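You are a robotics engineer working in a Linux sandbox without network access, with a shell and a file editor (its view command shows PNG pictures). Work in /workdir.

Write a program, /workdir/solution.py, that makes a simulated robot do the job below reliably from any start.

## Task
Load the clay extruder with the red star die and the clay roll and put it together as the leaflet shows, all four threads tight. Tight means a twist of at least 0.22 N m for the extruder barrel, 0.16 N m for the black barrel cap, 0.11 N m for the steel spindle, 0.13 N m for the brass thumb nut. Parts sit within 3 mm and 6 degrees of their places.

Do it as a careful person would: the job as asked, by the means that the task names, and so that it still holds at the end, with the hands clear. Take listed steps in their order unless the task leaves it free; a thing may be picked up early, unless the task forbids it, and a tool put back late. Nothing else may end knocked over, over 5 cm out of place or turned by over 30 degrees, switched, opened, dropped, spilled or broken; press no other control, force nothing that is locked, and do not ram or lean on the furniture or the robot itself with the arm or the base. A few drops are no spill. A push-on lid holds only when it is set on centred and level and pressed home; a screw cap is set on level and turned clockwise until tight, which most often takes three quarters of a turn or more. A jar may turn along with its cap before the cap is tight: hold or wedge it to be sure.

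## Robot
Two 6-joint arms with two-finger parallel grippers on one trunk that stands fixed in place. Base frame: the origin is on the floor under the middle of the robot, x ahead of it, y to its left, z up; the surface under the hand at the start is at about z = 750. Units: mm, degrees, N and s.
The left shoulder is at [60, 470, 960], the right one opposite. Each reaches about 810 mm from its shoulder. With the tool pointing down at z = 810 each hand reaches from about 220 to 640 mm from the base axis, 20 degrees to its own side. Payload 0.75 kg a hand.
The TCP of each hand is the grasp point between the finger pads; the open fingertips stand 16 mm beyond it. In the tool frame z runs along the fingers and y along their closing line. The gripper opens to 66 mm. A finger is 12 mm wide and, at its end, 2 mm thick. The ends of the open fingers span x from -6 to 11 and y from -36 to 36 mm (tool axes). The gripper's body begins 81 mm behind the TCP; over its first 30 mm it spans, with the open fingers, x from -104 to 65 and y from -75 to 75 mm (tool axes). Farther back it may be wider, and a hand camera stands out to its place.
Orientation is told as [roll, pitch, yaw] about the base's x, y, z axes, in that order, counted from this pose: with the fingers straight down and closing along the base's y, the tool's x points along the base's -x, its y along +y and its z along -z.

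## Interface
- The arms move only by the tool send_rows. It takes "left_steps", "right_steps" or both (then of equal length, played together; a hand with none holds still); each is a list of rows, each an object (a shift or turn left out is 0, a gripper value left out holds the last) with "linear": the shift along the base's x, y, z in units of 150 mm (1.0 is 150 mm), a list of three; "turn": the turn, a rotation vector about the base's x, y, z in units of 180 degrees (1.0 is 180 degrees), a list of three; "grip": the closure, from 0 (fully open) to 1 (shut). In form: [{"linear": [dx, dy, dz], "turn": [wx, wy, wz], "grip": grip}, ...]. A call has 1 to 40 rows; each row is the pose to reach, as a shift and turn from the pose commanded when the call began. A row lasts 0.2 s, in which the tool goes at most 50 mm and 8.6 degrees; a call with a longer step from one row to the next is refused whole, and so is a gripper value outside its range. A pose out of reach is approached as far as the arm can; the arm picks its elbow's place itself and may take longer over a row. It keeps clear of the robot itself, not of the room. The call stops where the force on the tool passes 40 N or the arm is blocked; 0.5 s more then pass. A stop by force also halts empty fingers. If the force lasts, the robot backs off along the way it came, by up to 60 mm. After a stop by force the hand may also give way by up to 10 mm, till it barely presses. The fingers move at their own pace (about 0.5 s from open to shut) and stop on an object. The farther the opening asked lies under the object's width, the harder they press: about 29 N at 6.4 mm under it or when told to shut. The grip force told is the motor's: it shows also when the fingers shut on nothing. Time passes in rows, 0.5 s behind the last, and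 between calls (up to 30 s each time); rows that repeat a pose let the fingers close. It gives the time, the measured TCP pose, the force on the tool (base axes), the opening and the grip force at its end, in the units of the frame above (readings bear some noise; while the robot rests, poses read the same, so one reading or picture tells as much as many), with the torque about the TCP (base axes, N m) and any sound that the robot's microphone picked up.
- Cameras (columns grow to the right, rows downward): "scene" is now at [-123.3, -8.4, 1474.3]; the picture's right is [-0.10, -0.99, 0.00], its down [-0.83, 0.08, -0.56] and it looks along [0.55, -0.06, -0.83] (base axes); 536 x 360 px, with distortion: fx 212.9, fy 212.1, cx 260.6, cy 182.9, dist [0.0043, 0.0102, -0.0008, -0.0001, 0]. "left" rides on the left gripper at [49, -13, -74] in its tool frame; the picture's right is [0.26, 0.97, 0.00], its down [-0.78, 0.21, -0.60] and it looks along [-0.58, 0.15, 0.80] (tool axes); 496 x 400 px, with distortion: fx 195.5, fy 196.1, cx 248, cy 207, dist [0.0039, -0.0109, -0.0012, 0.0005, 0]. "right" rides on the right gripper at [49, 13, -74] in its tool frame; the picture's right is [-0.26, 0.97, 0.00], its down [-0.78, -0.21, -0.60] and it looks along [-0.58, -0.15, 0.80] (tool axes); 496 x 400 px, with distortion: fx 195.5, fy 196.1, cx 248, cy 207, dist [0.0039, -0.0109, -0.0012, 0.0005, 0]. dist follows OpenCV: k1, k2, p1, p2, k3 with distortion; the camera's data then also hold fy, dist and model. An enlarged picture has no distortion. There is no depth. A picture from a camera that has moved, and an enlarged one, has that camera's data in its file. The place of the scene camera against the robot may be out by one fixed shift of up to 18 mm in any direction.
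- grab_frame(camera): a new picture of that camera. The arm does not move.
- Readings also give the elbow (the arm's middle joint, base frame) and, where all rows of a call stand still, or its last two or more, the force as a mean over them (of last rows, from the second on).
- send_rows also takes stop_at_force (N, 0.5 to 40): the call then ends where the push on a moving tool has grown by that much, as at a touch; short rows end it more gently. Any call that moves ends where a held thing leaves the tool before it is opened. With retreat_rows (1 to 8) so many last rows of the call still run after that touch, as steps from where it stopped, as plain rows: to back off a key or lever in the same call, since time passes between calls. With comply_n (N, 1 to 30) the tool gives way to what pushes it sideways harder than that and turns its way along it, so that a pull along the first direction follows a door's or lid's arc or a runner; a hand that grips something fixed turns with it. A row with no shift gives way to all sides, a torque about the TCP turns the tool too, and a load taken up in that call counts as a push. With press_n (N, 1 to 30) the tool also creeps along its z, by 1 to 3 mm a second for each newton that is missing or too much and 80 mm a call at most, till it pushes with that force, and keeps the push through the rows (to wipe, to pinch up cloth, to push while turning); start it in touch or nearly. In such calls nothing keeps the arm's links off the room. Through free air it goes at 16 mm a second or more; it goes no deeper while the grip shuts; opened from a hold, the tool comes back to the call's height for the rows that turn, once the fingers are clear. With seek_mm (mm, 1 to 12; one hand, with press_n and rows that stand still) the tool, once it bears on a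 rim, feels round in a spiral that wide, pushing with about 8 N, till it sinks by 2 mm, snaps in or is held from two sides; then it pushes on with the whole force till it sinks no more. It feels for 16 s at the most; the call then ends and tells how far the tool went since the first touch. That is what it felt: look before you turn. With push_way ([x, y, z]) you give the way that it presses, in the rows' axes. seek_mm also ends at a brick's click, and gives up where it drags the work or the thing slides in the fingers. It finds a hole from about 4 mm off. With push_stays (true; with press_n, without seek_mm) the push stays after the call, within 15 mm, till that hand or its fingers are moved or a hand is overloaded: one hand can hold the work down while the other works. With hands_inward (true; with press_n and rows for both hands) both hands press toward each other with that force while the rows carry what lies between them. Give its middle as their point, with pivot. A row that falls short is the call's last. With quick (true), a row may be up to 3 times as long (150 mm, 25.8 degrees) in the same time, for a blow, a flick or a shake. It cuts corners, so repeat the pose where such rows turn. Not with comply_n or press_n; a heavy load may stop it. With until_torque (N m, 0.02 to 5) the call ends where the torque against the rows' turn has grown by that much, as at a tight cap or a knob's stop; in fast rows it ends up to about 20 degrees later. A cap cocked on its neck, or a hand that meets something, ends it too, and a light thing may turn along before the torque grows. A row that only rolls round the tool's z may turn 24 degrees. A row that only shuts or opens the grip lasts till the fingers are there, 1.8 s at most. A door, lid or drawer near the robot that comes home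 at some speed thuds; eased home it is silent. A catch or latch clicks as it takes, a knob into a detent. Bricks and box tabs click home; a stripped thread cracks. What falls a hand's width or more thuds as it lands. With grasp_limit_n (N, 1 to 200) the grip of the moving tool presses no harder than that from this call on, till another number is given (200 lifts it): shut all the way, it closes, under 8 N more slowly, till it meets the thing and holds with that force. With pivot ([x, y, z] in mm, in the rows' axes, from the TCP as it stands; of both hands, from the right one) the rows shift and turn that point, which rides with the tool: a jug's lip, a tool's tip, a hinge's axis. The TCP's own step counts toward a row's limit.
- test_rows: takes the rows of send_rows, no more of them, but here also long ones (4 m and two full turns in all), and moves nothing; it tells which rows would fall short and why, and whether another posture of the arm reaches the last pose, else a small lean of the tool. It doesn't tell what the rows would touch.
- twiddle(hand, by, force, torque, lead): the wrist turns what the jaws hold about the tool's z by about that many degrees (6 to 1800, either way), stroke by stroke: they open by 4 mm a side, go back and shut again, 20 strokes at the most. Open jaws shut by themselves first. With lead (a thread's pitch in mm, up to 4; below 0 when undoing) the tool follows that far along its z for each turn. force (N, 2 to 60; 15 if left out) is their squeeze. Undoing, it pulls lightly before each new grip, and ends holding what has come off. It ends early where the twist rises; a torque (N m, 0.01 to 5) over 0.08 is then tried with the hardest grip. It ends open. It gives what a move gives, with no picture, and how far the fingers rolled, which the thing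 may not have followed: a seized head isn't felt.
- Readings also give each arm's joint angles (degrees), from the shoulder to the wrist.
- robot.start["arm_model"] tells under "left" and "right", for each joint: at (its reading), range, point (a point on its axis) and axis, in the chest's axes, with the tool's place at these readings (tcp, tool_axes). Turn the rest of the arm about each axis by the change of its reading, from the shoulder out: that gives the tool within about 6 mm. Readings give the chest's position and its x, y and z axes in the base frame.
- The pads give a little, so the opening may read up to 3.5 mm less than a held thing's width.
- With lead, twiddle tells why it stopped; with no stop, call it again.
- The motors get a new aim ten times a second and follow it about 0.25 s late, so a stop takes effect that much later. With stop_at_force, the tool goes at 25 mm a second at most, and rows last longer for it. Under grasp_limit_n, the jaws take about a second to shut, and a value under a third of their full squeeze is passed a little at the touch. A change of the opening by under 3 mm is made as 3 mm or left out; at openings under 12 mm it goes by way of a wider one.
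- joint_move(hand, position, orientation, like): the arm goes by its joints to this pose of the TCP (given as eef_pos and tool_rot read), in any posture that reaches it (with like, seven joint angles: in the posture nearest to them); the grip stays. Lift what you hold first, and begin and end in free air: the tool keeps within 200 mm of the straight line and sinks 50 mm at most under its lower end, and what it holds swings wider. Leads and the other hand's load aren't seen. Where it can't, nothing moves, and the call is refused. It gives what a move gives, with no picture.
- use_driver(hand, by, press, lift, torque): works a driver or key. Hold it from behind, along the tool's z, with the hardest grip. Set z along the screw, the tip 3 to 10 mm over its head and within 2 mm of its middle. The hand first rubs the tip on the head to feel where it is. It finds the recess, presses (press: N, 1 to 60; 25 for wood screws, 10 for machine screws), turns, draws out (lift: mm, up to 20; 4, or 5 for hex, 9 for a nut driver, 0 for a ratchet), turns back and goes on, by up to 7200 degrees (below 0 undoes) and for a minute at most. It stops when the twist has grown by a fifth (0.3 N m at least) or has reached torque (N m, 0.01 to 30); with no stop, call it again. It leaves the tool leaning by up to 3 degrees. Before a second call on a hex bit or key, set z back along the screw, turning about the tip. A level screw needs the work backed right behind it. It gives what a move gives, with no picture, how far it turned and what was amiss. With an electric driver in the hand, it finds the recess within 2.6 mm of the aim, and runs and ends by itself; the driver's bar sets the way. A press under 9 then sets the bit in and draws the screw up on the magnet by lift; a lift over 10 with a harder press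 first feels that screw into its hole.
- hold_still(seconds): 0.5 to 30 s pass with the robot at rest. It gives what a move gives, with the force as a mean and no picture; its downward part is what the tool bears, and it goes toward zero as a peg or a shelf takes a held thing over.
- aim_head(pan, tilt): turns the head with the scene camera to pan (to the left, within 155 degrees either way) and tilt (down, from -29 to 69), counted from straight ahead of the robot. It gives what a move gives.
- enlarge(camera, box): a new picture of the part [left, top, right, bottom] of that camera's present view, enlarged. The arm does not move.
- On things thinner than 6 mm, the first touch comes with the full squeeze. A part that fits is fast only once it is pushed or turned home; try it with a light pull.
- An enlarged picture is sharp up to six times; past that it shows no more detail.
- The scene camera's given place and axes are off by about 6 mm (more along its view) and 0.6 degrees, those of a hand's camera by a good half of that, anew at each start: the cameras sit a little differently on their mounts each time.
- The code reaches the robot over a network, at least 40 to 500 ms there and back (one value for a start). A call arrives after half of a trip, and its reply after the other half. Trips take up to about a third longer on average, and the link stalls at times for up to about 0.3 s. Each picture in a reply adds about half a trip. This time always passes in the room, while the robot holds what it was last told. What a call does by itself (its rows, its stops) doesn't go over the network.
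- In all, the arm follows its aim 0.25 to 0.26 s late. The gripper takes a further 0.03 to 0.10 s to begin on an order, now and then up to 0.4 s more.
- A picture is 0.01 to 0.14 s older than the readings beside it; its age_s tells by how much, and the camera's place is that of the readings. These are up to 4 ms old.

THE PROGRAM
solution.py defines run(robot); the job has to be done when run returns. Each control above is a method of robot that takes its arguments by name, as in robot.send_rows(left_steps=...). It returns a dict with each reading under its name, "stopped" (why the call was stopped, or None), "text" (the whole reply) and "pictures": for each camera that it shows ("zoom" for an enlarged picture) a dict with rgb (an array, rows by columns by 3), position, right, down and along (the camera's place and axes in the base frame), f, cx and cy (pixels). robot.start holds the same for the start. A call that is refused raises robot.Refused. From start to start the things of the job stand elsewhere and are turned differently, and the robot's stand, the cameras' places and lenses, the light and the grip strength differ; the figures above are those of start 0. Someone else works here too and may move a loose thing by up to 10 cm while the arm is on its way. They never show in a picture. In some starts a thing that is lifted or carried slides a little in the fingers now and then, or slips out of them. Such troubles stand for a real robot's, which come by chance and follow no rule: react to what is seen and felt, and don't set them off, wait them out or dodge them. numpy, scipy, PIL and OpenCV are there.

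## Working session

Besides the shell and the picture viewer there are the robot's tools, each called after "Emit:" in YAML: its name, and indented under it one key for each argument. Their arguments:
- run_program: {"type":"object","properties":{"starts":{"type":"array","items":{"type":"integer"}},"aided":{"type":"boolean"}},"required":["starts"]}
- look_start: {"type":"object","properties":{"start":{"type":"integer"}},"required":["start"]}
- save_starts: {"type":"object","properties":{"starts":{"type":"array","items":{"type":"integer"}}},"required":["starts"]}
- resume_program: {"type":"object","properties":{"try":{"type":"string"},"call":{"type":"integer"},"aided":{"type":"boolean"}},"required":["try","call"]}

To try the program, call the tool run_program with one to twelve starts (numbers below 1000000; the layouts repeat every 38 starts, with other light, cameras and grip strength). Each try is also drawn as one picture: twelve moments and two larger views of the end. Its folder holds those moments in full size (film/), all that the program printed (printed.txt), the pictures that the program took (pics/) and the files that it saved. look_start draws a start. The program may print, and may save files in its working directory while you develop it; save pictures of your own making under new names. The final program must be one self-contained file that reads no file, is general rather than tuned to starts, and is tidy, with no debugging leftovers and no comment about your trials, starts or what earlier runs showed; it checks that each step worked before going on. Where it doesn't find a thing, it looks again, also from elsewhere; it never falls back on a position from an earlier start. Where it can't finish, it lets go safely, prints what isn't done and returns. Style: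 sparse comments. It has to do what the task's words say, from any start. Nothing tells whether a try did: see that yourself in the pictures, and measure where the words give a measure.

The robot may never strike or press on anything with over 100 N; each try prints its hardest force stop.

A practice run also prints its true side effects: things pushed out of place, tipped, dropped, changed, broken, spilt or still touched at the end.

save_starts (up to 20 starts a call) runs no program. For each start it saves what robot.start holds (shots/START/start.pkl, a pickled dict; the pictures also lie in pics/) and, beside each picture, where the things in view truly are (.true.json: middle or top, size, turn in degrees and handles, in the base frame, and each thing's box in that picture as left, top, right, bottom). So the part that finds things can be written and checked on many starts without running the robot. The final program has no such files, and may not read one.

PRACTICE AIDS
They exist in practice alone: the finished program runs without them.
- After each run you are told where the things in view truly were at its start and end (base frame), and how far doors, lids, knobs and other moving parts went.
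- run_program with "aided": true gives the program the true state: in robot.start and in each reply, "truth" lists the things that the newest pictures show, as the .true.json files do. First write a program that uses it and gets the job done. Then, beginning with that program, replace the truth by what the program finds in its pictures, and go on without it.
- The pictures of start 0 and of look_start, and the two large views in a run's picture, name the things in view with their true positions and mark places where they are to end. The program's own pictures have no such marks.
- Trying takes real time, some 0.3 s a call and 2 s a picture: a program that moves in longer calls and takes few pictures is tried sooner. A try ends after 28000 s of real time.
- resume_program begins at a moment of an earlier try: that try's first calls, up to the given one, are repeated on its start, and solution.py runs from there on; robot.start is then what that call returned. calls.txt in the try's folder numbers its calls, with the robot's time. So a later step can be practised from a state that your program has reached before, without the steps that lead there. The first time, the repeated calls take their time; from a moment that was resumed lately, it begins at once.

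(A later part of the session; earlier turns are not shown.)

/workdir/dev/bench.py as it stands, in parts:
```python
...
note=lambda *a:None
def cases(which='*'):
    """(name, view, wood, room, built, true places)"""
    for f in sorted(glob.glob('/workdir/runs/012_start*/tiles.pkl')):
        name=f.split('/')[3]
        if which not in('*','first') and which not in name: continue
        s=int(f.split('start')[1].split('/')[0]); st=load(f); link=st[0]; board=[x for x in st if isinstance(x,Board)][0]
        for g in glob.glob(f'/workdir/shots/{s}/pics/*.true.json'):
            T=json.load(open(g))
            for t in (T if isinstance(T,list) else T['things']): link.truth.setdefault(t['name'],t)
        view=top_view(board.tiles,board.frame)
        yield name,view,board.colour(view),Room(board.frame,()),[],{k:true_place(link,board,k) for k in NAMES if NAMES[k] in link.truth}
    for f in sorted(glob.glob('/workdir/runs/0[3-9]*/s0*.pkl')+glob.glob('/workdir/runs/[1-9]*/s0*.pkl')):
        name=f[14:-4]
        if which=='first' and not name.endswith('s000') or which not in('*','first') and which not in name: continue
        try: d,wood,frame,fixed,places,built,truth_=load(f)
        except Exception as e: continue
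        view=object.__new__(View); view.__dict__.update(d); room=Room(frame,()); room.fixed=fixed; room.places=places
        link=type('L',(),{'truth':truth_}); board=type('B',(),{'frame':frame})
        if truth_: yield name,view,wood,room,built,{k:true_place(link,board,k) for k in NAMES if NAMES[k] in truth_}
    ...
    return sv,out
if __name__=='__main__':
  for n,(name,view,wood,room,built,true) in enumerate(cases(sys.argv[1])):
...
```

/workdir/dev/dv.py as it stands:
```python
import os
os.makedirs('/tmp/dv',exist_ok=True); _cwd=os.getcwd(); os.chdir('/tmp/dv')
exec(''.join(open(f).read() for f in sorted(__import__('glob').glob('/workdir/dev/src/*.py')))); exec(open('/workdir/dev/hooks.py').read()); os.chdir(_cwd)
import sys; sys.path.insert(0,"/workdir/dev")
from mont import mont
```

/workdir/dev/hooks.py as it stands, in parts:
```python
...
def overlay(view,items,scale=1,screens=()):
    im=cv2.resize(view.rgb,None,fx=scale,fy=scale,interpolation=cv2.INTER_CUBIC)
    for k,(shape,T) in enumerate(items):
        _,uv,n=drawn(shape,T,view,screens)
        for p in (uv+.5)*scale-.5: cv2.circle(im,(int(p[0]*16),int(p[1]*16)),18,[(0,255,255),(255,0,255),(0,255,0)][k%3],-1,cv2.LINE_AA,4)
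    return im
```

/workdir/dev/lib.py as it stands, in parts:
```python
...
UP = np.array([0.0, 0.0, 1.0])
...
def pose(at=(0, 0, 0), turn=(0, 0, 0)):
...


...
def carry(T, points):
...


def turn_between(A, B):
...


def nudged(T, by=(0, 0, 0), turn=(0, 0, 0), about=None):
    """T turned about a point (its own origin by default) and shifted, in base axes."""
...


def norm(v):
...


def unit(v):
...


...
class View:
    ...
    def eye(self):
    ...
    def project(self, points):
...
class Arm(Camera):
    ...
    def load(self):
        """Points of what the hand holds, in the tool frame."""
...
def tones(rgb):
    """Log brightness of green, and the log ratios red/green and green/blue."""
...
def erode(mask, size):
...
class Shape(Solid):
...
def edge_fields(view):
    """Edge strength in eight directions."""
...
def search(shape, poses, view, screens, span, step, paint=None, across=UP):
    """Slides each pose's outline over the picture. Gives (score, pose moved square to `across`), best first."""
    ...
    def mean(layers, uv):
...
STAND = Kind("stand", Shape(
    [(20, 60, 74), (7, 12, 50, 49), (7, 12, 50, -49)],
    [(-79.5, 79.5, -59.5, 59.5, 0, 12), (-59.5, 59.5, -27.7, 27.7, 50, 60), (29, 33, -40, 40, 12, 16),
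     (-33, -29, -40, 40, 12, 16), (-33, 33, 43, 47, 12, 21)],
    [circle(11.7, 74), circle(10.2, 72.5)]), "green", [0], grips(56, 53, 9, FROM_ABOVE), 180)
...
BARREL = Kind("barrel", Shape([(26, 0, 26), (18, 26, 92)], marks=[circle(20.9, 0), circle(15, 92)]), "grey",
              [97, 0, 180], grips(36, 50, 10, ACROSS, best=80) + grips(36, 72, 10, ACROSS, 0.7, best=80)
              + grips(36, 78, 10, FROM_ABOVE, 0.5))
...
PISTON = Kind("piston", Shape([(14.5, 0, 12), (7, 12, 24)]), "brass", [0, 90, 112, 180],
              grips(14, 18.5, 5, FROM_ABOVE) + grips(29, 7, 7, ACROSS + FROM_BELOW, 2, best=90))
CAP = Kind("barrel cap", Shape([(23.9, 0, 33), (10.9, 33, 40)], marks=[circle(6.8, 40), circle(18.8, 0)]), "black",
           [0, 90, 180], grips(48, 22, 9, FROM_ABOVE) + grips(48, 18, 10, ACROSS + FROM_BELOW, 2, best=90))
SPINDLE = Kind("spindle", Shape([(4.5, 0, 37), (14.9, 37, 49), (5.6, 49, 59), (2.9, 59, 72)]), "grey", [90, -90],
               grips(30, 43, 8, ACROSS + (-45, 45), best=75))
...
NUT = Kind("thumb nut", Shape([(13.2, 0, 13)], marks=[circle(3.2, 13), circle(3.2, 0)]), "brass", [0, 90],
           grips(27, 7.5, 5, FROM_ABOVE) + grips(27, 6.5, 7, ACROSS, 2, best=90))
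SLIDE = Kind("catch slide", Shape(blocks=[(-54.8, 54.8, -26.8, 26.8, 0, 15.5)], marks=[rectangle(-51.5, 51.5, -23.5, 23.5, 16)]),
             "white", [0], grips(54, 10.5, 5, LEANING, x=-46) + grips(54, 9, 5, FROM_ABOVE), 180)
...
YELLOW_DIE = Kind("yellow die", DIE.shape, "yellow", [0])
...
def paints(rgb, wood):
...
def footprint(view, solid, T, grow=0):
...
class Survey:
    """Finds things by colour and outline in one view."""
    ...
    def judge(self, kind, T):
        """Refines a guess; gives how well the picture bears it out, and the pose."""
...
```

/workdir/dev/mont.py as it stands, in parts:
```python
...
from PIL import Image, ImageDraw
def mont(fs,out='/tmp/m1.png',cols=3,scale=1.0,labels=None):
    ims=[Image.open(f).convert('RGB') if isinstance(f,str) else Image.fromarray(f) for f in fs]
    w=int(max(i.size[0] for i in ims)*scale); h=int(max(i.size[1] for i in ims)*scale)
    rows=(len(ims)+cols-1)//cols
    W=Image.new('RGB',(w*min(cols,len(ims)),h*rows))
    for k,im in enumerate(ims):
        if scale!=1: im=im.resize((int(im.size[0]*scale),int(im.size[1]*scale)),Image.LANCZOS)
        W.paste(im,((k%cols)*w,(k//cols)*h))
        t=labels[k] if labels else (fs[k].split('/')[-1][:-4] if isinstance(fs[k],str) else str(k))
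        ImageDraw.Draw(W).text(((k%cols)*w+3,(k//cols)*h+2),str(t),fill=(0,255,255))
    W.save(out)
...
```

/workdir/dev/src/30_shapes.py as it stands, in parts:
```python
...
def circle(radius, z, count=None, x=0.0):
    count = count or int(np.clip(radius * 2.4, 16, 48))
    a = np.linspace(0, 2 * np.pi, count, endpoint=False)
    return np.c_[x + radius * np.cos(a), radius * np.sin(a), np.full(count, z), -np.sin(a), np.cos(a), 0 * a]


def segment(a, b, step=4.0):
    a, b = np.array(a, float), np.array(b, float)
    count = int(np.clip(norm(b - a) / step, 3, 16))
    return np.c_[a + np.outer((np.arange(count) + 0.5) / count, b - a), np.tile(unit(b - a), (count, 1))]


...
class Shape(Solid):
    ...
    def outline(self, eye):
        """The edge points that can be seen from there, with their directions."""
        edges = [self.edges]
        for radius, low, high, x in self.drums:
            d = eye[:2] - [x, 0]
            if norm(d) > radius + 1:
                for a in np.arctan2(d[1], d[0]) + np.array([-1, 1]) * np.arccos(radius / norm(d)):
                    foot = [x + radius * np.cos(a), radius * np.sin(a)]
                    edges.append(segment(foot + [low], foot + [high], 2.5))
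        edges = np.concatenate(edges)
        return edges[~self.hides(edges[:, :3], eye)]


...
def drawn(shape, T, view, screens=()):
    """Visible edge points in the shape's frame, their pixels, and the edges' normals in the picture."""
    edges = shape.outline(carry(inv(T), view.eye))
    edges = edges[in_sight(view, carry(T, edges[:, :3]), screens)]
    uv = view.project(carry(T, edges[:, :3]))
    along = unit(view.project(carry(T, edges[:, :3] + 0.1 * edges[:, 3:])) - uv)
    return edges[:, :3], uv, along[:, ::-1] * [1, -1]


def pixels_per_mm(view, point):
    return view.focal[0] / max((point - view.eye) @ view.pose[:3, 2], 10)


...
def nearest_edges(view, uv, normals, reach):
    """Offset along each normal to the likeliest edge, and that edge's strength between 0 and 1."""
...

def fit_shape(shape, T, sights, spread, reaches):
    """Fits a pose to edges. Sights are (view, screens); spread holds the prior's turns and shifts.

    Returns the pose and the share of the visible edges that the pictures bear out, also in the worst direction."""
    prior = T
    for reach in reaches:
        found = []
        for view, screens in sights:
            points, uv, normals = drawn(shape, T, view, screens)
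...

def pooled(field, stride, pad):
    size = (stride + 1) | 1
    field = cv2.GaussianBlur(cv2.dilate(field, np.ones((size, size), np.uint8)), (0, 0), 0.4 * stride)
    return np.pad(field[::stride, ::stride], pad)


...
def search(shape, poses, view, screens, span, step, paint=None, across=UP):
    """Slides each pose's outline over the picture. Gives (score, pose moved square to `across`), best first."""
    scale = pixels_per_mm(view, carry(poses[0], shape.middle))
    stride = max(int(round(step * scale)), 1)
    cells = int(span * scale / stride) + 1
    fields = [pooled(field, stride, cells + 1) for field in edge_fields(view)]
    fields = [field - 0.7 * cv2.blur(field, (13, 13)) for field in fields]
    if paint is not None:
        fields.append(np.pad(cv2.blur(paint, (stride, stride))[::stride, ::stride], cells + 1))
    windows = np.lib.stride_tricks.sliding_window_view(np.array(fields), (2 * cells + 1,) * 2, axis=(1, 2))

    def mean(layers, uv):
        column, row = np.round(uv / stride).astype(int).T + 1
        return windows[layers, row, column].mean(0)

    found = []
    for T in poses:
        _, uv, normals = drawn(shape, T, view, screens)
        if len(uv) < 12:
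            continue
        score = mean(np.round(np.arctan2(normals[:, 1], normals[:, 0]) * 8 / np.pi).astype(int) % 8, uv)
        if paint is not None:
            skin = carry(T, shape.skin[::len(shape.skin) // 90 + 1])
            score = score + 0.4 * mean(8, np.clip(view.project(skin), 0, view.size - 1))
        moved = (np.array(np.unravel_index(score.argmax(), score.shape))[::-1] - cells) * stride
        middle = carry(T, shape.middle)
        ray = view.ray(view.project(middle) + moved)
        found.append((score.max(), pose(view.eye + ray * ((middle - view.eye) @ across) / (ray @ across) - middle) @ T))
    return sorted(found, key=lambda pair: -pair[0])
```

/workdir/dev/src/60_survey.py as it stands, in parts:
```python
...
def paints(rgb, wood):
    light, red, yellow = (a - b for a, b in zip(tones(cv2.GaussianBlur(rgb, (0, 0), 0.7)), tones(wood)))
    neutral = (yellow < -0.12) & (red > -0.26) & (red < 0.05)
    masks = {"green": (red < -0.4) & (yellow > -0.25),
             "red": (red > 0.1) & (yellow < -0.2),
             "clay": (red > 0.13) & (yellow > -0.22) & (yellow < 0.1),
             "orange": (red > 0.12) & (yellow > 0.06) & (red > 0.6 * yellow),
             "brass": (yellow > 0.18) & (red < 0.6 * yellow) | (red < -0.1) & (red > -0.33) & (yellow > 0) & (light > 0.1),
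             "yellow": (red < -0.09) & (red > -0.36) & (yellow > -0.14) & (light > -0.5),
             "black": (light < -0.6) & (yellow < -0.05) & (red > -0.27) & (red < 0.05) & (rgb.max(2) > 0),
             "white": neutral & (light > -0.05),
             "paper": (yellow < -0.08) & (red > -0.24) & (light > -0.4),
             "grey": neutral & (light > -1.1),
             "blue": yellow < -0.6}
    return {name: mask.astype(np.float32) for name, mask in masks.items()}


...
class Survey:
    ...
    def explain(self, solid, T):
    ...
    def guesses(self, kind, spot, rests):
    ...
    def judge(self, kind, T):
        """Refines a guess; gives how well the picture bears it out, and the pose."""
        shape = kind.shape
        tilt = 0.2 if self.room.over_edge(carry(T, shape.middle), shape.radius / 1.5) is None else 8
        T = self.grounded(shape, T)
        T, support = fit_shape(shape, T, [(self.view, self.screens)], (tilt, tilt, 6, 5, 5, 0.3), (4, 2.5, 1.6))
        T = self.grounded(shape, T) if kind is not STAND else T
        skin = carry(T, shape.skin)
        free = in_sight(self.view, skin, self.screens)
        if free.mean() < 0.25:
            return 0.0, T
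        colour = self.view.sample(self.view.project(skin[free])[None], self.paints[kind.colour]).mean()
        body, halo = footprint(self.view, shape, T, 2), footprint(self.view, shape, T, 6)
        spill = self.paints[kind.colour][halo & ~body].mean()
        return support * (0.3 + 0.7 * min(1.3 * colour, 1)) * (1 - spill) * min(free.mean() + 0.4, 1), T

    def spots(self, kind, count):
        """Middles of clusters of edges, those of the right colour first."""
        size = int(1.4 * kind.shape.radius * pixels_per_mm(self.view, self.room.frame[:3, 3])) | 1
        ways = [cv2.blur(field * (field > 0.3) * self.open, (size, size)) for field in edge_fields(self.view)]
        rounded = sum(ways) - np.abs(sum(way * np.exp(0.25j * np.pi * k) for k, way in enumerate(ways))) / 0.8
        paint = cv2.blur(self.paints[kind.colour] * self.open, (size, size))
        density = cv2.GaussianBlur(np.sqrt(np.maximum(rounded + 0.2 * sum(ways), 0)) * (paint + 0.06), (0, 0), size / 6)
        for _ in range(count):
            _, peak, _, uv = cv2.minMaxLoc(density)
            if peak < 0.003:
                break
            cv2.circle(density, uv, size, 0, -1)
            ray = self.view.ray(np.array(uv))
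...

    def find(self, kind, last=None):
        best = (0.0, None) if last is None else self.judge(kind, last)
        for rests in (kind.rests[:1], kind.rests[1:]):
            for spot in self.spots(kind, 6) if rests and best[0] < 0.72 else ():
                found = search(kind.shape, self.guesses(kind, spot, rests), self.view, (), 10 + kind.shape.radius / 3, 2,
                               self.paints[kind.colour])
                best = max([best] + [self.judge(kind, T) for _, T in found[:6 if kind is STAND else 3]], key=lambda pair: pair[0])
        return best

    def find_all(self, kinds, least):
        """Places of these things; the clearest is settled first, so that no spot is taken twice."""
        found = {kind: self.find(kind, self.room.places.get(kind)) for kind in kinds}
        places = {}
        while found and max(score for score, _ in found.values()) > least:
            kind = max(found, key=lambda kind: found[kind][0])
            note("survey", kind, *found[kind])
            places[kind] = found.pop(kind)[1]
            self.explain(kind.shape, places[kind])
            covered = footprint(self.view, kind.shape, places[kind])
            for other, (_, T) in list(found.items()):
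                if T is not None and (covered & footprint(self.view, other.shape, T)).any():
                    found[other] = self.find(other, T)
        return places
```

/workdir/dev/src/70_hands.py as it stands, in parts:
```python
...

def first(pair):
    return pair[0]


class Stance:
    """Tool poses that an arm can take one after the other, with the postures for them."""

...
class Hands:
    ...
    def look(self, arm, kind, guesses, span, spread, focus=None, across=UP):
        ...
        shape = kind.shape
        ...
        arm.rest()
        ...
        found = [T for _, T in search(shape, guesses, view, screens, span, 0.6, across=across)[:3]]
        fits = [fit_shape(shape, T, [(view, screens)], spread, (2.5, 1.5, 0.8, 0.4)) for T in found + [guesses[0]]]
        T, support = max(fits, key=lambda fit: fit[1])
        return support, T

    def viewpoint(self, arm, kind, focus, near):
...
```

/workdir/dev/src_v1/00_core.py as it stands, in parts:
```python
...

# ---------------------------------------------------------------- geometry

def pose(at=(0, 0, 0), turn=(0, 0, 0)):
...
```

```bash
cd /workdir/dev; sed -i 's/yield name,view,board.colour(view),/yield name,view,Board.colour(board,view),/' bench.py; cat > par.sh <<'EOF'
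#!/bin/bash
export OMP_NUM_THREADS=1 OPENBLAS_NUM_THREADS=1
(python3 $1 "$2" 0 > /tmp/b0.txt 2>&1 &  python3 $1 "$2" 1 > /tmp/b1.txt 2>&1; wait); cat /tmp/b0.txt /tmp/b1.txt | sort
EOF
chmod +x par.sh; ./par.sh bench.py first
```

```text
                                              ~~~~~~~~~^^^^^^^^^^^^^^^^^^^^
                                              ~~~~~~~~~^^^^^^^^^^^^^^^^^^^^
                    ~~~~~~~~~~~~^^^^^^^^^^^^
                    ~~~~~~~~~~~~^^^^^^^^^^^^
    for n,(name,view,wood,room,built,true) in enumerate(cases(sys.argv[1])):
    for n,(name,view,wood,room,built,true) in enumerate(cases(sys.argv[1])):
    yield name,view,Board.colour(board,view),Room(board.frame,()),[],{k:true_place(link,board,k) for k in NAMES if NAMES[k] in link.truth}
    yield name,view,Board.colour(board,view),Room(board.frame,()),[],{k:true_place(link,board,k) for k in NAMES if NAMES[k] in link.truth}
  File "/workdir/dev/bench.py", line 14, in cases
  File "/workdir/dev/bench.py", line 14, in cases
  File "/workdir/dev/bench.py", line 35, in <module>
  File "/workdir/dev/bench.py", line 35, in <module>
  File "<string>", line 515, in colour
  File "<string>", line 515, in colour
Traceback (most recent call last):
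Traceback (most recent call last):
TypeError: 'NoneType' object is not subscriptable
TypeError: 'NoneType' object is not subscriptable
```

```bash
cd /workdir/dev; sed -i 's/Board.colour(board,view)/np.median(view.rgb[250:550,300:1060][woody(view.rgb[250:550,300:1060])],0)/' bench.py; ./par.sh bench.py first
```

```text
012_start0 8s
012_start1 red0.93[4] 9s
012_start11 sli0.53 spi0.41[405] 12s
012_start13 cap0.60 11s
012_start16 yel0.44 nut0.67 11s
012_start18 pis0.56 12s
012_start2 bar0.65 cap0.68 nut0.66 spi0.42[495] 10s
012_start3 cap0.49 9s
012_start4 sliMISS bar0.59 9s
012_start7 12s
012_start8 9s
012_start9 cap0.48 12s
030_start6/s000 9s
031_start11/s000 sli0.57 spi0.43[404] 10s
031_start2/s000 bar0.68 cap0.67 9s
031_start6/s000 9s
032_start1/s000 spi0.34[279] 8s
032_start2/s000 bar0.67 cap0.69 nut0.73[288] pis0.78[289] 10s
032_start6/s000 10s
032_start8/s000 bar0.67 cap0.69 spi0.69 11s
033_start0/s000 9s
033_start1/s000 red0.93[4] 10s
033_start11/s000 sli0.56 spi0.37[406] 12s
033_start2/s000 cap0.69 nut0.69[288] pis0.82[289] spi0.41[494] 11s
033_start6/s000 11s
033_start8/s000 10s
```

```bash
cd /workdir/dev; cat > crops.py <<'EOF'
exec(open('/workdir/dev/bench.py').read().split("if __name__")[0])
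ims=[]
for spec in sys.argv[1:]:
    nm,kn=spec.split(':'); k=globals()[kn]
    name,view,wood,room,built,true=[c for c in cases(nm) if c[0].endswith(nm)][0]
    sv=Survey(room,view,wood); T=true[k]; c=view.project(carry(T,k.shape.middle)).astype(int); r=int(k.shape.radius+22)
    sc,Tj=sv.judge(k,T)[:2]
    spots=[round(float(norm((s-carry(T,k.shape.middle))[:2]))) for s in sv.spots(k,10)]
    print(spec,'true judged',round(sc,2),'spots',spots)
    a=view.rgb[c[1]-r:c[1]+r,c[0]-r:c[0]+r]; p=sv.paints[k.colour][c[1]-r:c[1]+r,c[0]-r:c[0]+r]
    e=sum(edge_fields(view))[c[1]-r:c[1]+r,c[0]-r:c[0]+r]
    b=np.dstack([p*160,np.clip(e*120,0,255),np.clip(e*120,0,255)]).astype(np.uint8)
    ims.append(np.concatenate([cv2.resize(x,(220,220),interpolation=cv2.INTER_CUBIC) for x in (a,b)],0))
cv2.imwrite('/tmp/m1.png',np.concatenate(ims,1)[...,::-1])
EOF
python3 crops.py 033_start11/s000:SPINDLE 033_start2/s000:SPINDLE 032_start1/s000:SPINDLE 012_start4:SLIDE 033_start11/s000:SLIDE 033_start2/s000:NUT 012_start9:CAP 012_start16:YELLOW_DIE
```

```text
033_start11/s000:SPINDLE true judged 0.69 spots [430, 265, 245, 234, 145, 301, 160, 257, 482, 421]
033_start2/s000:SPINDLE true judged 0.82 spots [91, 352, 162, 423, 355, 386, 350, 370, 485, 316]
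032_start1/s000:SPINDLE true judged 0.22 spots [655, 428, 402, 310, 236, 288, 477, 383, 149, 507]
012_start4:SLIDE true judged 0.47 spots [348, 351, 366, 377, 408, 46, 295, 272, 446, 282]
033_start11/s000:SLIDE true judged 0.6 spots [25, 303, 282, 347, 455, 320, 62, 169, 287, 342]
033_start2/s000:NUT true judged 0.68 spots [287, 477, 269, 252, 9, 304, 272, 12, 305, 253]
012_start9:CAP true judged 0.47 spots [14, 289, 634, 414, 670, 177, 605, 433, 38, 157]
012_start16:YELLOW_DIE true judged 0.44 spots [14, 368, 334, 432, 306, 361, 441, 398, 277, 409]
```

View /tmp/m1.png

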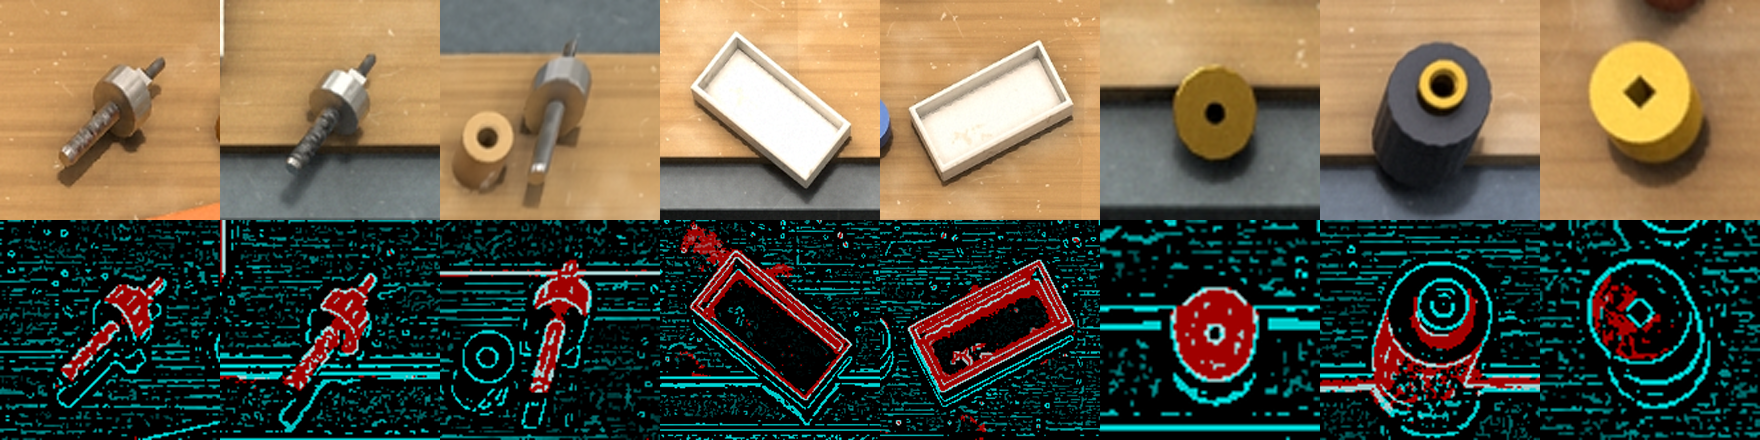

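```bash
cd /workdir/dev; cat > /tmp/st.py <<'EOF'
exec(open('/workdir/dev/bench.py').read().split("if __name__")[0])
rows={}
for name,view,wood,room,built,true in cases('first'):
    if name[:3] in('031','032','030'): continue
    P=paints(view.rgb,wood); tt=np.dstack([a-b for a,b in zip(tones(cv2.GaussianBlur(view.rgb,(0,0),.7)),tones(wood))])
    for k in (CAP,YELLOW_DIE,SLIDE,PISTON,NUT,SPINDLE,BARREL):
        if k not in true: continue
        m=erode(footprint(view,k.shape,true[k]),5)
        if m.sum()<20: continue
        rows.setdefault(k,[]).append((name,P[k.colour][m].mean(),np.percentile(tt[m],[15,85],axis=0).T.ravel(),wood))
for k,r in rows.items():
    print(k.name,' '.join(f"{x[1]:.2f}" for x in r))
    for x in sorted(r,key=lambda x:x[1])[:3]: print('    ',x[0],x[2].round(2),x[3])
EOF
python3 /tmp/st.py
```

```text
barrel cap 0.72 0.71 0.67 0.42 0.60 0.81 0.77 0.26 0.68 0.79 0.74 0.33 0.73 0.71 0.63 0.76 0.81 0.74
     012_start3 [-1.75 -0.3  -0.24 -0.14 -0.41 -0.01] [183. 148. 100.]
     012_start9 [-1.74 -0.51 -0.25 -0.01 -0.39  0.36] [203. 163. 118.]
     012_start13 [-1.57 -0.48 -0.2   0.01 -0.38  0.29] [208. 165. 112.]
yellow die 0.81 0.73 0.87 0.80 0.19 0.80 0.82 0.72 0.79 0.83 0.77 0.75 0.80 0.72 0.87 0.82 0.78 0.77
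     012_start16 [-0.41  0.41 -0.09  0.07  0.47  0.88] [183. 139.  91.]
     012_start3 [-0.48  0.4  -0.1   0.08  0.44  0.87] [183. 148. 100.]
     033_start1/s000 [-0.34  0.39 -0.17  0.04  0.29  0.81] [203. 160. 106.]
catch slide 0.93 0.92 0.55 0.92 0.88 0.82 0.84 0.89 0.31 0.98 0.91 0.95 0.93 0.91 0.58 0.83 0.94 0.90
     012_start4 [ 0.05  0.35 -0.26 -0.18 -0.42 -0.29] [233. 177. 114.]
     012_start11 [ 0.05  0.46 -0.27 -0.18 -0.4  -0.31] [208. 157.  98.]
     033_start11/s000 [ 0.05  0.47 -0.27 -0.18 -0.39 -0.3 ] [207. 156.  98.]
piston 0.91 1.00 1.00 1.00 1.00 0.52 1.00 1.00 0.89 1.00 0.87 1.00 0.91 1.00 1.00 1.00 1.00 0.88
     012_start18 [-0.75  0.43 -0.25  0.29 -0.38  1.53] [211. 163. 108.]
     012_start8 [-0.73  0.25 -0.19  0.3   0.05  1.5 ] [239. 196. 132.]
     033_start8/s000 [-0.73  0.25 -0.19  0.3   0.05  1.5 ] [239. 196. 132.]
thumb nut 0.98 1.00 0.98 0.99 0.98 0.98 0.96 1.00 0.98 0.98 0.98 1.00 0.98 1.00 0.97 0.98 0.98 0.98
     012_start2 [-0.54 -0.46  0.05  0.07  0.53  0.71] [203. 161. 104.]
     033_start11/s000 [-0.78  0.09  0.02  0.3   0.57  1.27] [207. 156.  98.]
     012_start7 [-0.87  0.07  0.02  0.29  0.6   1.16] [198. 156. 105.]
spindle 0.64 0.34 0.62 0.65 0.80 0.75 0.86 0.68 0.57 0.62 0.52 0.66 0.64 0.34 0.59 0.84 0.87 0.51
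     033_start1/s000 [-0.67 -0.09 -0.18  0.04 -0.31  0.05] [203. 160. 106.]
     012_start1 [-0.66 -0.08 -0.18  0.04 -0.32  0.04] [202. 159. 105.]
     033_start8/s000 [-0.76  0.17 -0.19  0.01 -0.34  0.01] [239. 196. 132.]
barrel 0.90 0.85 0.77 0.77 0.79 0.86 0.81 0.83 0.49 0.85 0.84 0.75 0.90 0.85 0.77 0.81 0.90 0.84
     012_start4 [-0.51  0.34 -0.26 -0.03 -0.41 -0.06] [233. 177. 114.]
     012_start9 [-0.45  0.42 -0.21 -0.02 -0.36 -0.1 ] [203. 163. 118.]
     012_start11 [-0.42  0.23 -0.22  0.01 -0.39 -0.02] [208. 157.  98.]
```

```bash
cd /workdir/dev; python3 - <<'EOF'
p='src/60_survey.py'; s=open(p).read()
a=s.index("    neutral = (yellow"); b=s.index("    return {name: mask")
s=s[:a]+'''    neutral = (yellow < -0.12) & (red > -0.34) & (red < 0.05)
    brass = (yellow > 0.18) & (red < 0.6 * yellow) | (red < -0.1) & (red > -0.33) & (yellow > 0) & (light > 0.1)
    masks = {"green": (red < -0.4) & (yellow > -0.25),
             "red": (red > 0.1) & (yellow < -0.2),
             "clay": (red > 0.13) & (yellow > -0.22) & (yellow < 0.1),
             "orange": (red > 0.12) & (yellow > 0.06) & (red > 0.6 * yellow),
             "brass": brass,
             "yellow": brass | (red < -0.09) & (red > -0.36) & (yellow > -0.14) & (light > -0.5),
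             "black": (light < -0.35) & (yellow < -0.05) & (red > -0.3) & (red < 0.05) & (rgb.max(2) > 0),
             "white": neutral & (light > -0.05),
             "paper": (yellow < -0.08) & (red > -0.3) & (light > -0.4),
             "grey": neutral & (light > -1.1),
             "blue": yellow < -0.6}
'''+s[b:]
s=s.replace('''        paint = cv2.blur(self.paints[kind.colour] * self.open, (size, size))
''','''        paint = self.paints[kind.colour]
        paint = np.maximum(cv2.blur(paint * self.open, (size, size)) - cv2.blur(paint, (3 * size, size)), 0)
''')
a=s.index("    def find(self, kind, last=None)")
s=s[:a]+'''    def find(self, kind, last=None):
        """(score, pose); the place where the thing was last seen has the benefit of the doubt."""
        best = (0.0, None) if last is None else self.judge(kind, last)
        if best[0] > 0.55:
            return best[0] + 0.25, best[1]
        for rests in (kind.rests[:1], kind.rests[1:]):
            for spot in self.spots(kind, 6) if rests and best[0] < 0.7 else ():
                found = search(kind.shape, self.guesses(kind, spot, rests), self.view, (), 10 + kind.shape.radius / 3, 2,
                               self.paints[kind.colour])
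                best = max([best] + [self.judge(kind, T) for _, T in found[:6 if kind is STAND else 3]], key=first)
                if best[0] > 0.85:
                    break
        return best

    def find_all(self, kinds, least):
        """Places of these things; the clearest are settled first, so that no spot is taken twice."""
        places = {}
        for wanted in (0.65, least):
            found = {kind: self.find(kind, self.room.places.get(kind)) for kind in kinds if kind not in places}
            while found and max(map(first, found.values())) > wanted:
                kind = max(found, key=lambda kind: found[kind][0])
                note("survey", kind, *found[kind])
                places[kind] = found.pop(kind)[1]
                self.explain(kind.shape, places[kind])
                covered = footprint(self.view, kind.shape, places[kind])
                for other, (_, T) in list(found.items()):
                    if T is not None and (covered & footprint(self.view, other.shape, T)).any():
                        found[other] = self.find(other, T)
        return places
'''
open(p,'w').write(s)
p='src/70_hands.py'; s=open(p).read()
s=s.replace('''def first(pair):
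    return pair[0]


''','')
open(p,'w').write(s)
p='src/00_core.py'; s=open(p).read()
s=s.replace('''# ---------------------------------------------------------------- geometry
''','''def first(pair):
    return pair[0]


# ---------------------------------------------------------------- geometry
''')
open(p,'w').write(s)
EOF
./par.sh bench.py first
```

```text
012_start0 barMISS 9s
012_start1 barMISS spi0.59 13s
012_start11 barMISS spiMISS 17s
012_start13 barMISS spiMISS 14s
012_start16 spiMISS 12s
012_start18 cap0.32[307] pis0.54 14s
012_start2 bar0.65 cap0.66 spiMISS 14s
012_start3 cap0.52 bar0.62 11s
012_start4 7s
012_start7 barMISS spiMISS 13s
012_start8 bar0.66 cap0.46 bar0.61 11s
012_start9 cap0.63 barMISS 13s
030_start6/s000 spi0.69 4s
031_start11/s000 barMISS spiMISS 16s
031_start2/s000 bar0.68 cap0.66[7] spiMISS 11s
031_start6/s000 spi0.69 4s
032_start1/s000 sli0.66 spi0.64 10s
032_start2/s000 bar0.68 cap0.68 spiMISS 12s
032_start6/s000 spi0.66 5s
032_start8/s000 bar0.69 cap0.44[4] bar0.60 11s
033_start0/s000 red0.88[6] barMISS 9s
033_start1/s000 red0.98[4] barMISS spi0.59 13s
033_start11/s000 barMISS spiMISS 15s
033_start2/s000 cap0.68 nut0.63[288] pis0.83[289] spiMISS 15s
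033_start6/s000 spi0.67 5s
033_start8/s000 bar0.68 cap0.44 bar0.62 11s
```

```bash
cd /workdir/dev; python3 - <<'EOF'
p='src/60_survey.py'; s=open(p).read()
s=s.replace("neutral = (yellow < -0.12) & (red > -0.34) & (red < 0.05)","neutral = (yellow < -0.12) & (red > -0.26) & (red < 0.05)")
s=s.replace('"white": neutral & (light > -0.05),','"white": neutral & (light > -0.05) | (rgb.min(2) > 225),')
s=s.replace('(light < -0.35) & (yellow < -0.05) & (red > -0.3)','(light < -0.45) & (yellow < -0.05) & (red > -0.27)')
s=s.replace('"paper": (yellow < -0.08) & (red > -0.3)','"paper": (yellow < -0.08) & (red > -0.24)')
open(p,'w').write(s)
EOF
./par.sh bench.py first | grep -v "^03[012]"; cat > /tmp/pv.py <<'EOF'
exec(open('/workdir/dev/bench.py').read().split("if __name__")[0])
ims=[]
for nm in sys.argv[2:]:
    name,view,wood,room,built,true=[c for c in cases(nm) if c[0].endswith(nm)][0]
    sv=Survey(room,view,wood); im=view.rgb.copy(); im[sv.paints[sys.argv[1]]>0]=(255,0,255); ims.append(np.concatenate([view.rgb,im],1)[130:640:2,::2])
cv2.imwrite('/tmp/m1.png',np.concatenate(ims,0)[...,::-1])
EOF
python3 /tmp/pv.py grey 033_start11/s000 033_start2/s000 012_start16
```

```text
012_start0 5s
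012_start1 7s
012_start11 9s
012_start13 5s
012_start16 7s
012_start18 pis0.54 10s
012_start2 bar0.65 cap0.67 6s
012_start3 cap0.50 7s
012_start4 bar0.59 7s
012_start7 8s
012_start8 bar0.66 6s
012_start9 cap0.68 bar0.70 11s
033_start0/s000 red0.88[6] 5s
033_start1/s000 red0.98[4] 8s
033_start11/s000 9s
033_start2/s000 cap0.68 nut0.63[288] pis0.83[289] 8s
033_start6/s000 4s
033_start8/s000 bar0.68 cap0.69 6s
```

View /tmp/m1.png

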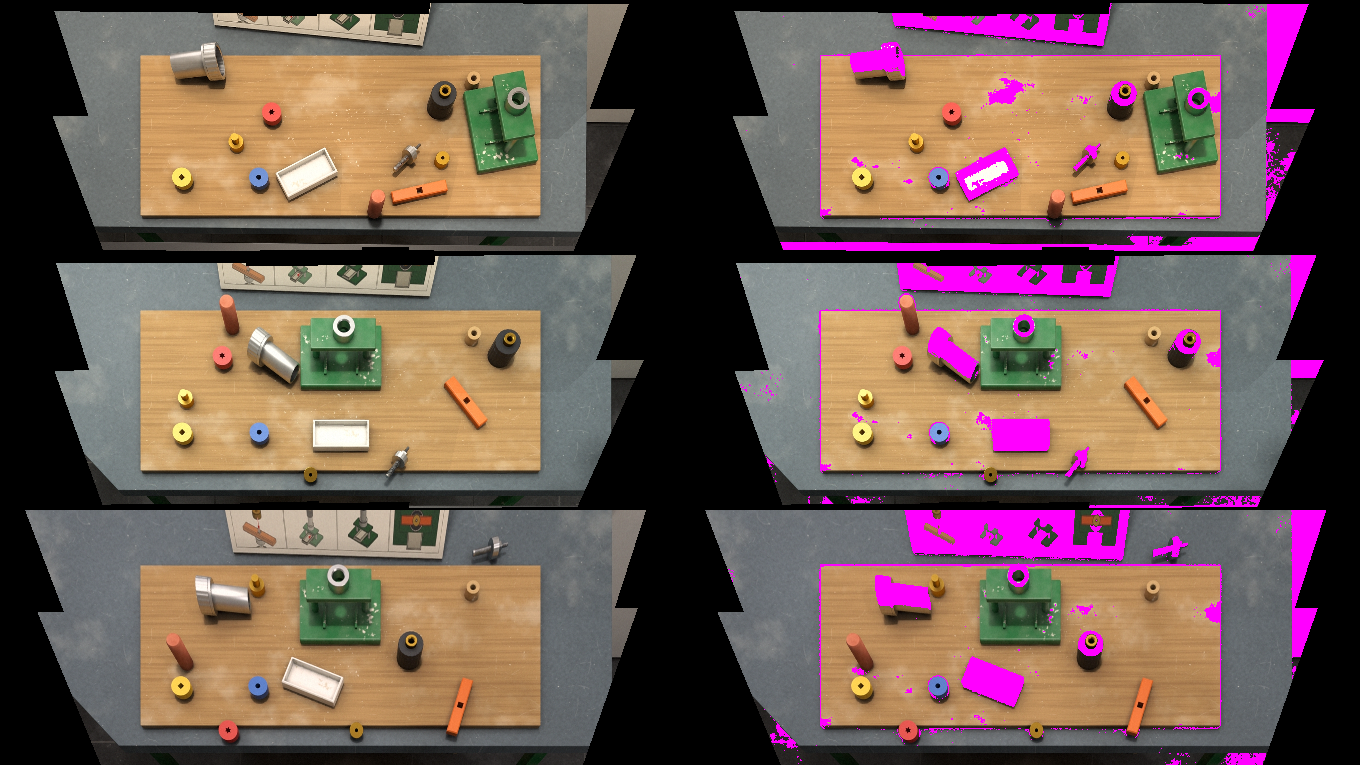

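```bash
cd /workdir/dev; python3 - <<'EOF'
p='src/30_shapes.py'; s=open(p).read()
s=s.replace('''def pixels_per_mm(view, point):
    return view.focal[0] / max((point - view.eye) @ view.pose[:3, 2], 10)
''','''def pixels_per_mm(view, points):
    return view.focal[0] / np.maximum((points - view.eye) @ view.pose[:3, 2], 10)
''')
a=s.index("def fit_shape"); b=s.index("def pooled")
s=s[:a]+'''def fit_shape(shape, T, view, screens, spread, reaches):
    """Fits a pose to edges; spread holds the prior's turns and shifts.

    Gives the share of the visible edges that the picture bears out, also in the worst direction, and the pose."""
    prior = T
    for reach in reaches:
        points, uv, normals = drawn(shape, T, view, screens)
        if len(points) < 8:
            return 0.0, T
        scales = pixels_per_mm(view, carry(T, points))
        scale = min(np.median(scales), 6.0)
        zoom, pixels = np.maximum(scales / scale, 0.8), max(reach * scale, 1.5)
        offset, strength = nearest_edges(view, uv, normals * zoom[:, None], pixels)
        target, noise = np.sum(uv * normals, 1) + offset * zoom, pixels * zoom / 3
        for _ in range(4):
            centre, world = carry(T, shape.middle), carry(T, points)
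            uv = view.project(world)
            slope = np.stack([np.sum((view.project(world + 0.1 * d) - uv) * normals, 1) for d in np.eye(3)], 1) * 10
            J, r = np.c_[np.cross(world - centre, slope) * np.pi / 180, slope], target - np.sum(uv * normals, 1)
            weighted = J * (strength / (1 + (r / noise) ** 2) ** 2 / (2 * noise) ** 2)[:, None]
            H = np.diag(1 / np.square(spread))
            back = np.r_[turn_between(T, prior), carry(prior, shape.middle) - centre]
            x = np.linalg.solve(H + weighted.T @ J, H @ back + weighted.T @ r)
            T = nudged(T, x[3:], x[:3], centre)
    hits = np.minimum(1.6 * strength, 1) * (np.abs(r) < 2.2 * noise)
    borne, every = (normals.T * hits) @ normals, normals.T @ normals
    worst = np.linalg.eigvals(np.linalg.solve(every + np.eye(2), borne + hits.mean() * np.eye(2))).real.min()
    return (hits.mean() + worst) / 2, T


'''+s[b:]
open(p,'w').write(s)
p='src/60_survey.py'; s=open(p).read()
s=s.replace("T, support = fit_shape(shape, T, [(self.view, self.screens)], ","support, T = fit_shape(shape, T, self.view, self.screens, ")
open(p,'w').write(s)
p='src/70_hands.py'; s=open(p).read()
s=s.replace('''        fits = [fit_shape(shape, T, [(view, screens)], spread, (2.5, 1.5, 0.8, 0.4)) for T in found + [guesses[0]]]
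        T, support = max(fits, key=lambda fit: fit[1])
        return support, T
''','''        return max([fit_shape(shape, T, view, screens, spread, (2.5, 1.5, 0.8, 0.4)) for T in found + guesses[:1]], key=first)
''')
open(p,'w').write(s)
EOF
cat > rl.py <<'EOF'
exec(open('/workdir/dev/dv.py').read()); exec(open('/workdir/dev/dev.py').read())
import glob
def relook(f):
    d=load(f); v,sc,kind,guesses,a,k,s,T=d[:8]
    span,spread=a[:2]; across=k.get('across',UP)
    found=[T for _,T in search(kind.shape,guesses,v,sc,span,0.6,across=across)[:3]]
    fits=[fit_shape(kind.shape,G,v,sc,spread,(2.5,1.5,.8,.4)) for G in found+guesses[:1]]
    return d,fits
if __name__=='__main__':
    fs=[]
    for n in sys.argv[2:]:
        d,fits=relook(f'/workdir/runs/{sys.argv[1]}/v{int(n):03d}.pkl'); v,sc,kind,guesses,a,k,s,T=d[:8]; s2,T2=max(fits,key=first); m=kind.shape.middle
        print(n,kind.name,'old',round(s,2),'new',np.round([f[0] for f in fits],2),turn_between(guesses[0],T2).round(1),(carry(T2,m)-carry(guesses[0],m)).round(1))
        cv2.imwrite(f'/tmp/r{n}.jpg',overlay(v,[(kind.shape,T2),(kind.shape,guesses[0])],screens=sc)[...,::-1]); fs.append(f'/tmp/r{n}.jpg')
    os.system('python3 /workdir/dev/mont.py 4 0.7 '+' '.join(fs))
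EOF
python3 rl.py 033_start8 60 61 76 77 80 81 82 84
```

```text
60 handle bar old 0.7 new [0.47 0.71 0.44 0.5 ] [-3.  -2.4  2. ] [ 6.6  3.9 -0.9]
61 handle bar old 0.61 new [0.63 0.68 0.58 0.57] [ 7.6 -2.7  0.7] [ 1.1  1.1 -0.5]
76 handle bar old 0.73 new [0.7  0.69 0.71 0.7 ] [-1.6  3.5  0.1] [ 0.  -1.9 -0.2]
77 handle bar old 0.63 new [0.67 0.58 0.57 0.74] [ 0.3 -0.6 -1.1] [ 0.5  0.3 -0.1]
80 handle bar old 0.66 new [0.68 0.75 0.6  0.68] [1.3 3.1 0.3] [-0.6 -0.7 -5. ]
81 handle bar old 0.43 new [0.52 0.45 0.46 0.35] [ 0.5  1.  -0.9] [-4.7 -4.3  2.1]
82 handle bar old 0.5 new [0.45 0.5  0.46 0.39] [ 1.   8.4 -0.3] [-16.1   0.7   7.3]
84 handle bar old 0.59 new [0.5  0.35 0.63 0.34] [-1.5 -0.1  6.1] [-2.7 -4.1  0.1]
```

View /tmp/m1.png

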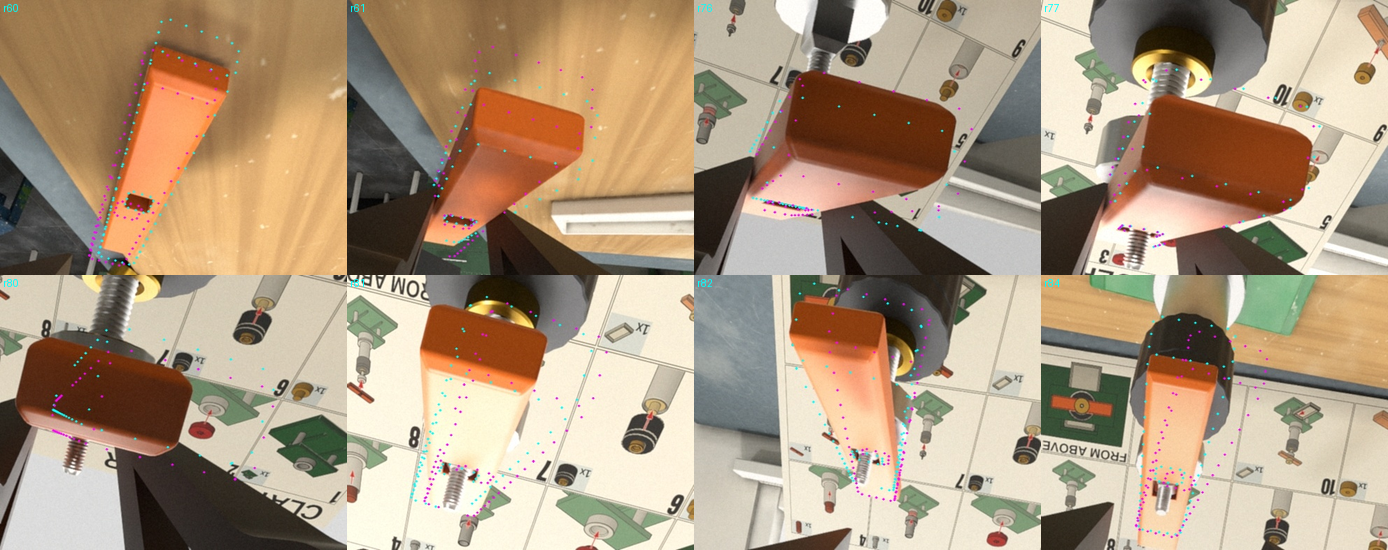

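```bash
cd /workdir/dev; python3 - <<'EOF'
p='src/30_shapes.py'; s=open(p).read()
s=s.replace('''    """Visible edge points in the shape's frame, their pixels, and the edges' normals in the picture."""''','''    """Visible edge points in the shape's frame, their pixels, the edges' normals there and their shares of the whole."""''')
s=s.replace('''    along = unit(view.project(carry(T, edges[:, :3] + 0.1 * edges[:, 3:])) - uv)
    return edges[:, :3], uv, along[:, ::-1] * [1, -1]
''','''    along = view.project(carry(T, edges[:, :3] + 0.1 * edges[:, 3:])) - uv
    return edges[:, :3], uv, unit(along)[:, ::-1] * [1, -1], norm(along) / max(norm(along).sum(), 1e-9)
''')
s=s.replace("        points, uv, normals = drawn(shape, T, view, screens)","        points, uv, normals, shares = drawn(shape, T, view, screens)")
s=s.replace('''    borne, every = (normals.T * hits) @ normals, normals.T @ normals
    worst = np.linalg.eigvals(np.linalg.solve(every + np.eye(2), borne + hits.mean() * np.eye(2))).real.min()
    return (hits.mean() + worst) / 2, T
''','''    borne, every, few = (normals.T * hits * shares) @ normals, (normals.T * shares) @ normals, np.eye(2) / len(hits)
    worst = np.linalg.eigvals(np.linalg.solve(every + few, borne + hits @ shares * few)).real.min()
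    return (hits @ shares + worst) / 2, T
''')
s=s.replace('''    def mean(layers, uv):
        column, row = np.round(uv / stride).astype(int).T + 1
        return windows[layers, row, column].mean(0)
''','''    def around(layers, uv):
        column, row = np.round(uv / stride).astype(int).T + 1
        return windows[layers, row, column]
''')
s=s.replace("        _, uv, normals = drawn(shape, T, view, screens)\n        if len(uv) < 12","        _, uv, normals, shares = drawn(shape, T, view, screens)\n        if len(uv) < 12")
s=s.replace("score = mean(np.round(np.arctan2(normals[:, 1], normals[:, 0]) * 8 / np.pi).astype(int) % 8, uv)","ways = np.round(np.arctan2(normals[:, 1], normals[:, 0]) * 8 / np.pi).astype(int) % 8\n        score = np.tensordot(shares, around(ways, uv), 1)")
s=s.replace("0.4 * mean(8, np.clip(view.project(skin), 0, view.size - 1))","0.4 * around(8, np.clip(view.project(skin), 0, view.size - 1)).mean(0)")
s=s.replace('''    return np.c_[x + radius * np.cos(a), radius * np.sin(a), np.full(count, z), -np.sin(a), np.cos(a), 0 * a]''','''    step = 2 * np.pi * radius / count
    return np.c_[x + radius * np.cos(a), radius * np.sin(a), np.full(count, z), -step * np.sin(a), step * np.cos(a), 0 * a]''')
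s=s.replace("count = int(np.clip(norm(b - a) / step, 3, 16))","count = int(np.clip(norm(b - a) / step, 4, 20))")
s=s.replace("np.tile(unit(b - a), (count, 1))]","np.tile((b - a) / count, (count, 1))]")
s=s.replace("def segment(a, b, step=4.0)","def segment(a, b, step=3.0)").replace("segment(foot + [low], foot + [high], 2.5)","segment(foot + [low], foot + [high])")
s=s.replace("edges[:, :3] + 0.1 * edges[:, 3:]","edges[:, :3] + 0.02 * edges[:, 3:]")
open(p,'w').write(s)
EOF
sed -i 's/_,uv,n=drawn(shape,T,view,screens)/uv=drawn(shape,T,view,screens)[1]/' hooks.py
cat > /tmp/ms.py <<'EOF'
exec(open('/workdir/dev/rl.py').read().split("if __name__")[0])
fs=[]; rng=np.random.default_rng(0)
for n in sys.argv[2:]:
    d,fits=relook(f'/workdir/runs/{sys.argv[1]}/v{int(n):03d}.pkl'); v,sc,kind,guesses,a,k,s,T=d[:8]; m=kind.shape.middle; G=guesses[0]
    f0=max(fits,key=first)[0]
    gs=[nudged(G,rng.normal(0,3,3),rng.normal(0,3.5,3),carry(G,m)) for _ in range(300)]
    found=[T for _,T in search(kind.shape,gs,v,sc,4,0.6,across=v.pose[:3,2])[:12]]
    fits=sorted([fit_shape(kind.shape,G,v,sc,(4,4,4,3,3,3),(2.5,1.5,.8,.4)) for G in found],key=lambda f:-f[0]); s2,T2=fits[0]
    print(n,'plain',round(f0,2),'multi',np.round([f[0] for f in fits[:5]],2),turn_between(G,T2).round(1),(carry(T2,m)-carry(G,m)).round(1))
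    cv2.imwrite(f'/tmp/r{n}.jpg',overlay(v,[(kind.shape,T2)],screens=sc)[...,::-1]); fs.append(f'/tmp/r{n}.jpg')
os.system('python3 /workdir/dev/mont.py 4 0.7 '+' '.join(fs))
EOF
python3 /tmp/ms.py 033_start8 60 61 76 77 80 81 82 84
```

```text
60 plain 0.65 multi [0.91 0.8  0.75 0.72 0.69] [ 1.4 -4.7  2.1] [ 3.6 -1.7 -4.7]
61 plain 0.64 multi [0.71 0.69 0.68 0.66 0.64] [ 6.2 -5.   0.5] [ 0.8 -0.3  1.5]
76 plain 0.67 multi [0.78 0.76 0.75 0.74 0.69] [ 1.8 -2.3  2. ] [ 1.   0.4 -0.2]
77 plain 0.83 multi [0.77 0.76 0.75 0.72 0.7 ] [4.5 1.9 1.7] [2.3 4.7 0.8]
80 plain 0.69 multi [0.85 0.79 0.76 0.75 0.74] [ 0.8 -6.7  8.6] [ 2.8 -1.9  6.1]
81 plain 0.52 multi [0.85 0.64 0.63 0.59 0.58] [-0.3 -0.1  6.8] [ 5.4 -4.3 -1.5]
82 plain 0.61 multi [0.67 0.66 0.65 0.64 0.58] [ 0.  -1.   7.2] [-2.7 -3.9 -1.2]
84 plain 0.56 multi [0.63 0.61 0.59 0.57 0.53] [-1.5 -3.1  6.5] [ 4.2 -4.8 -5.3]
```

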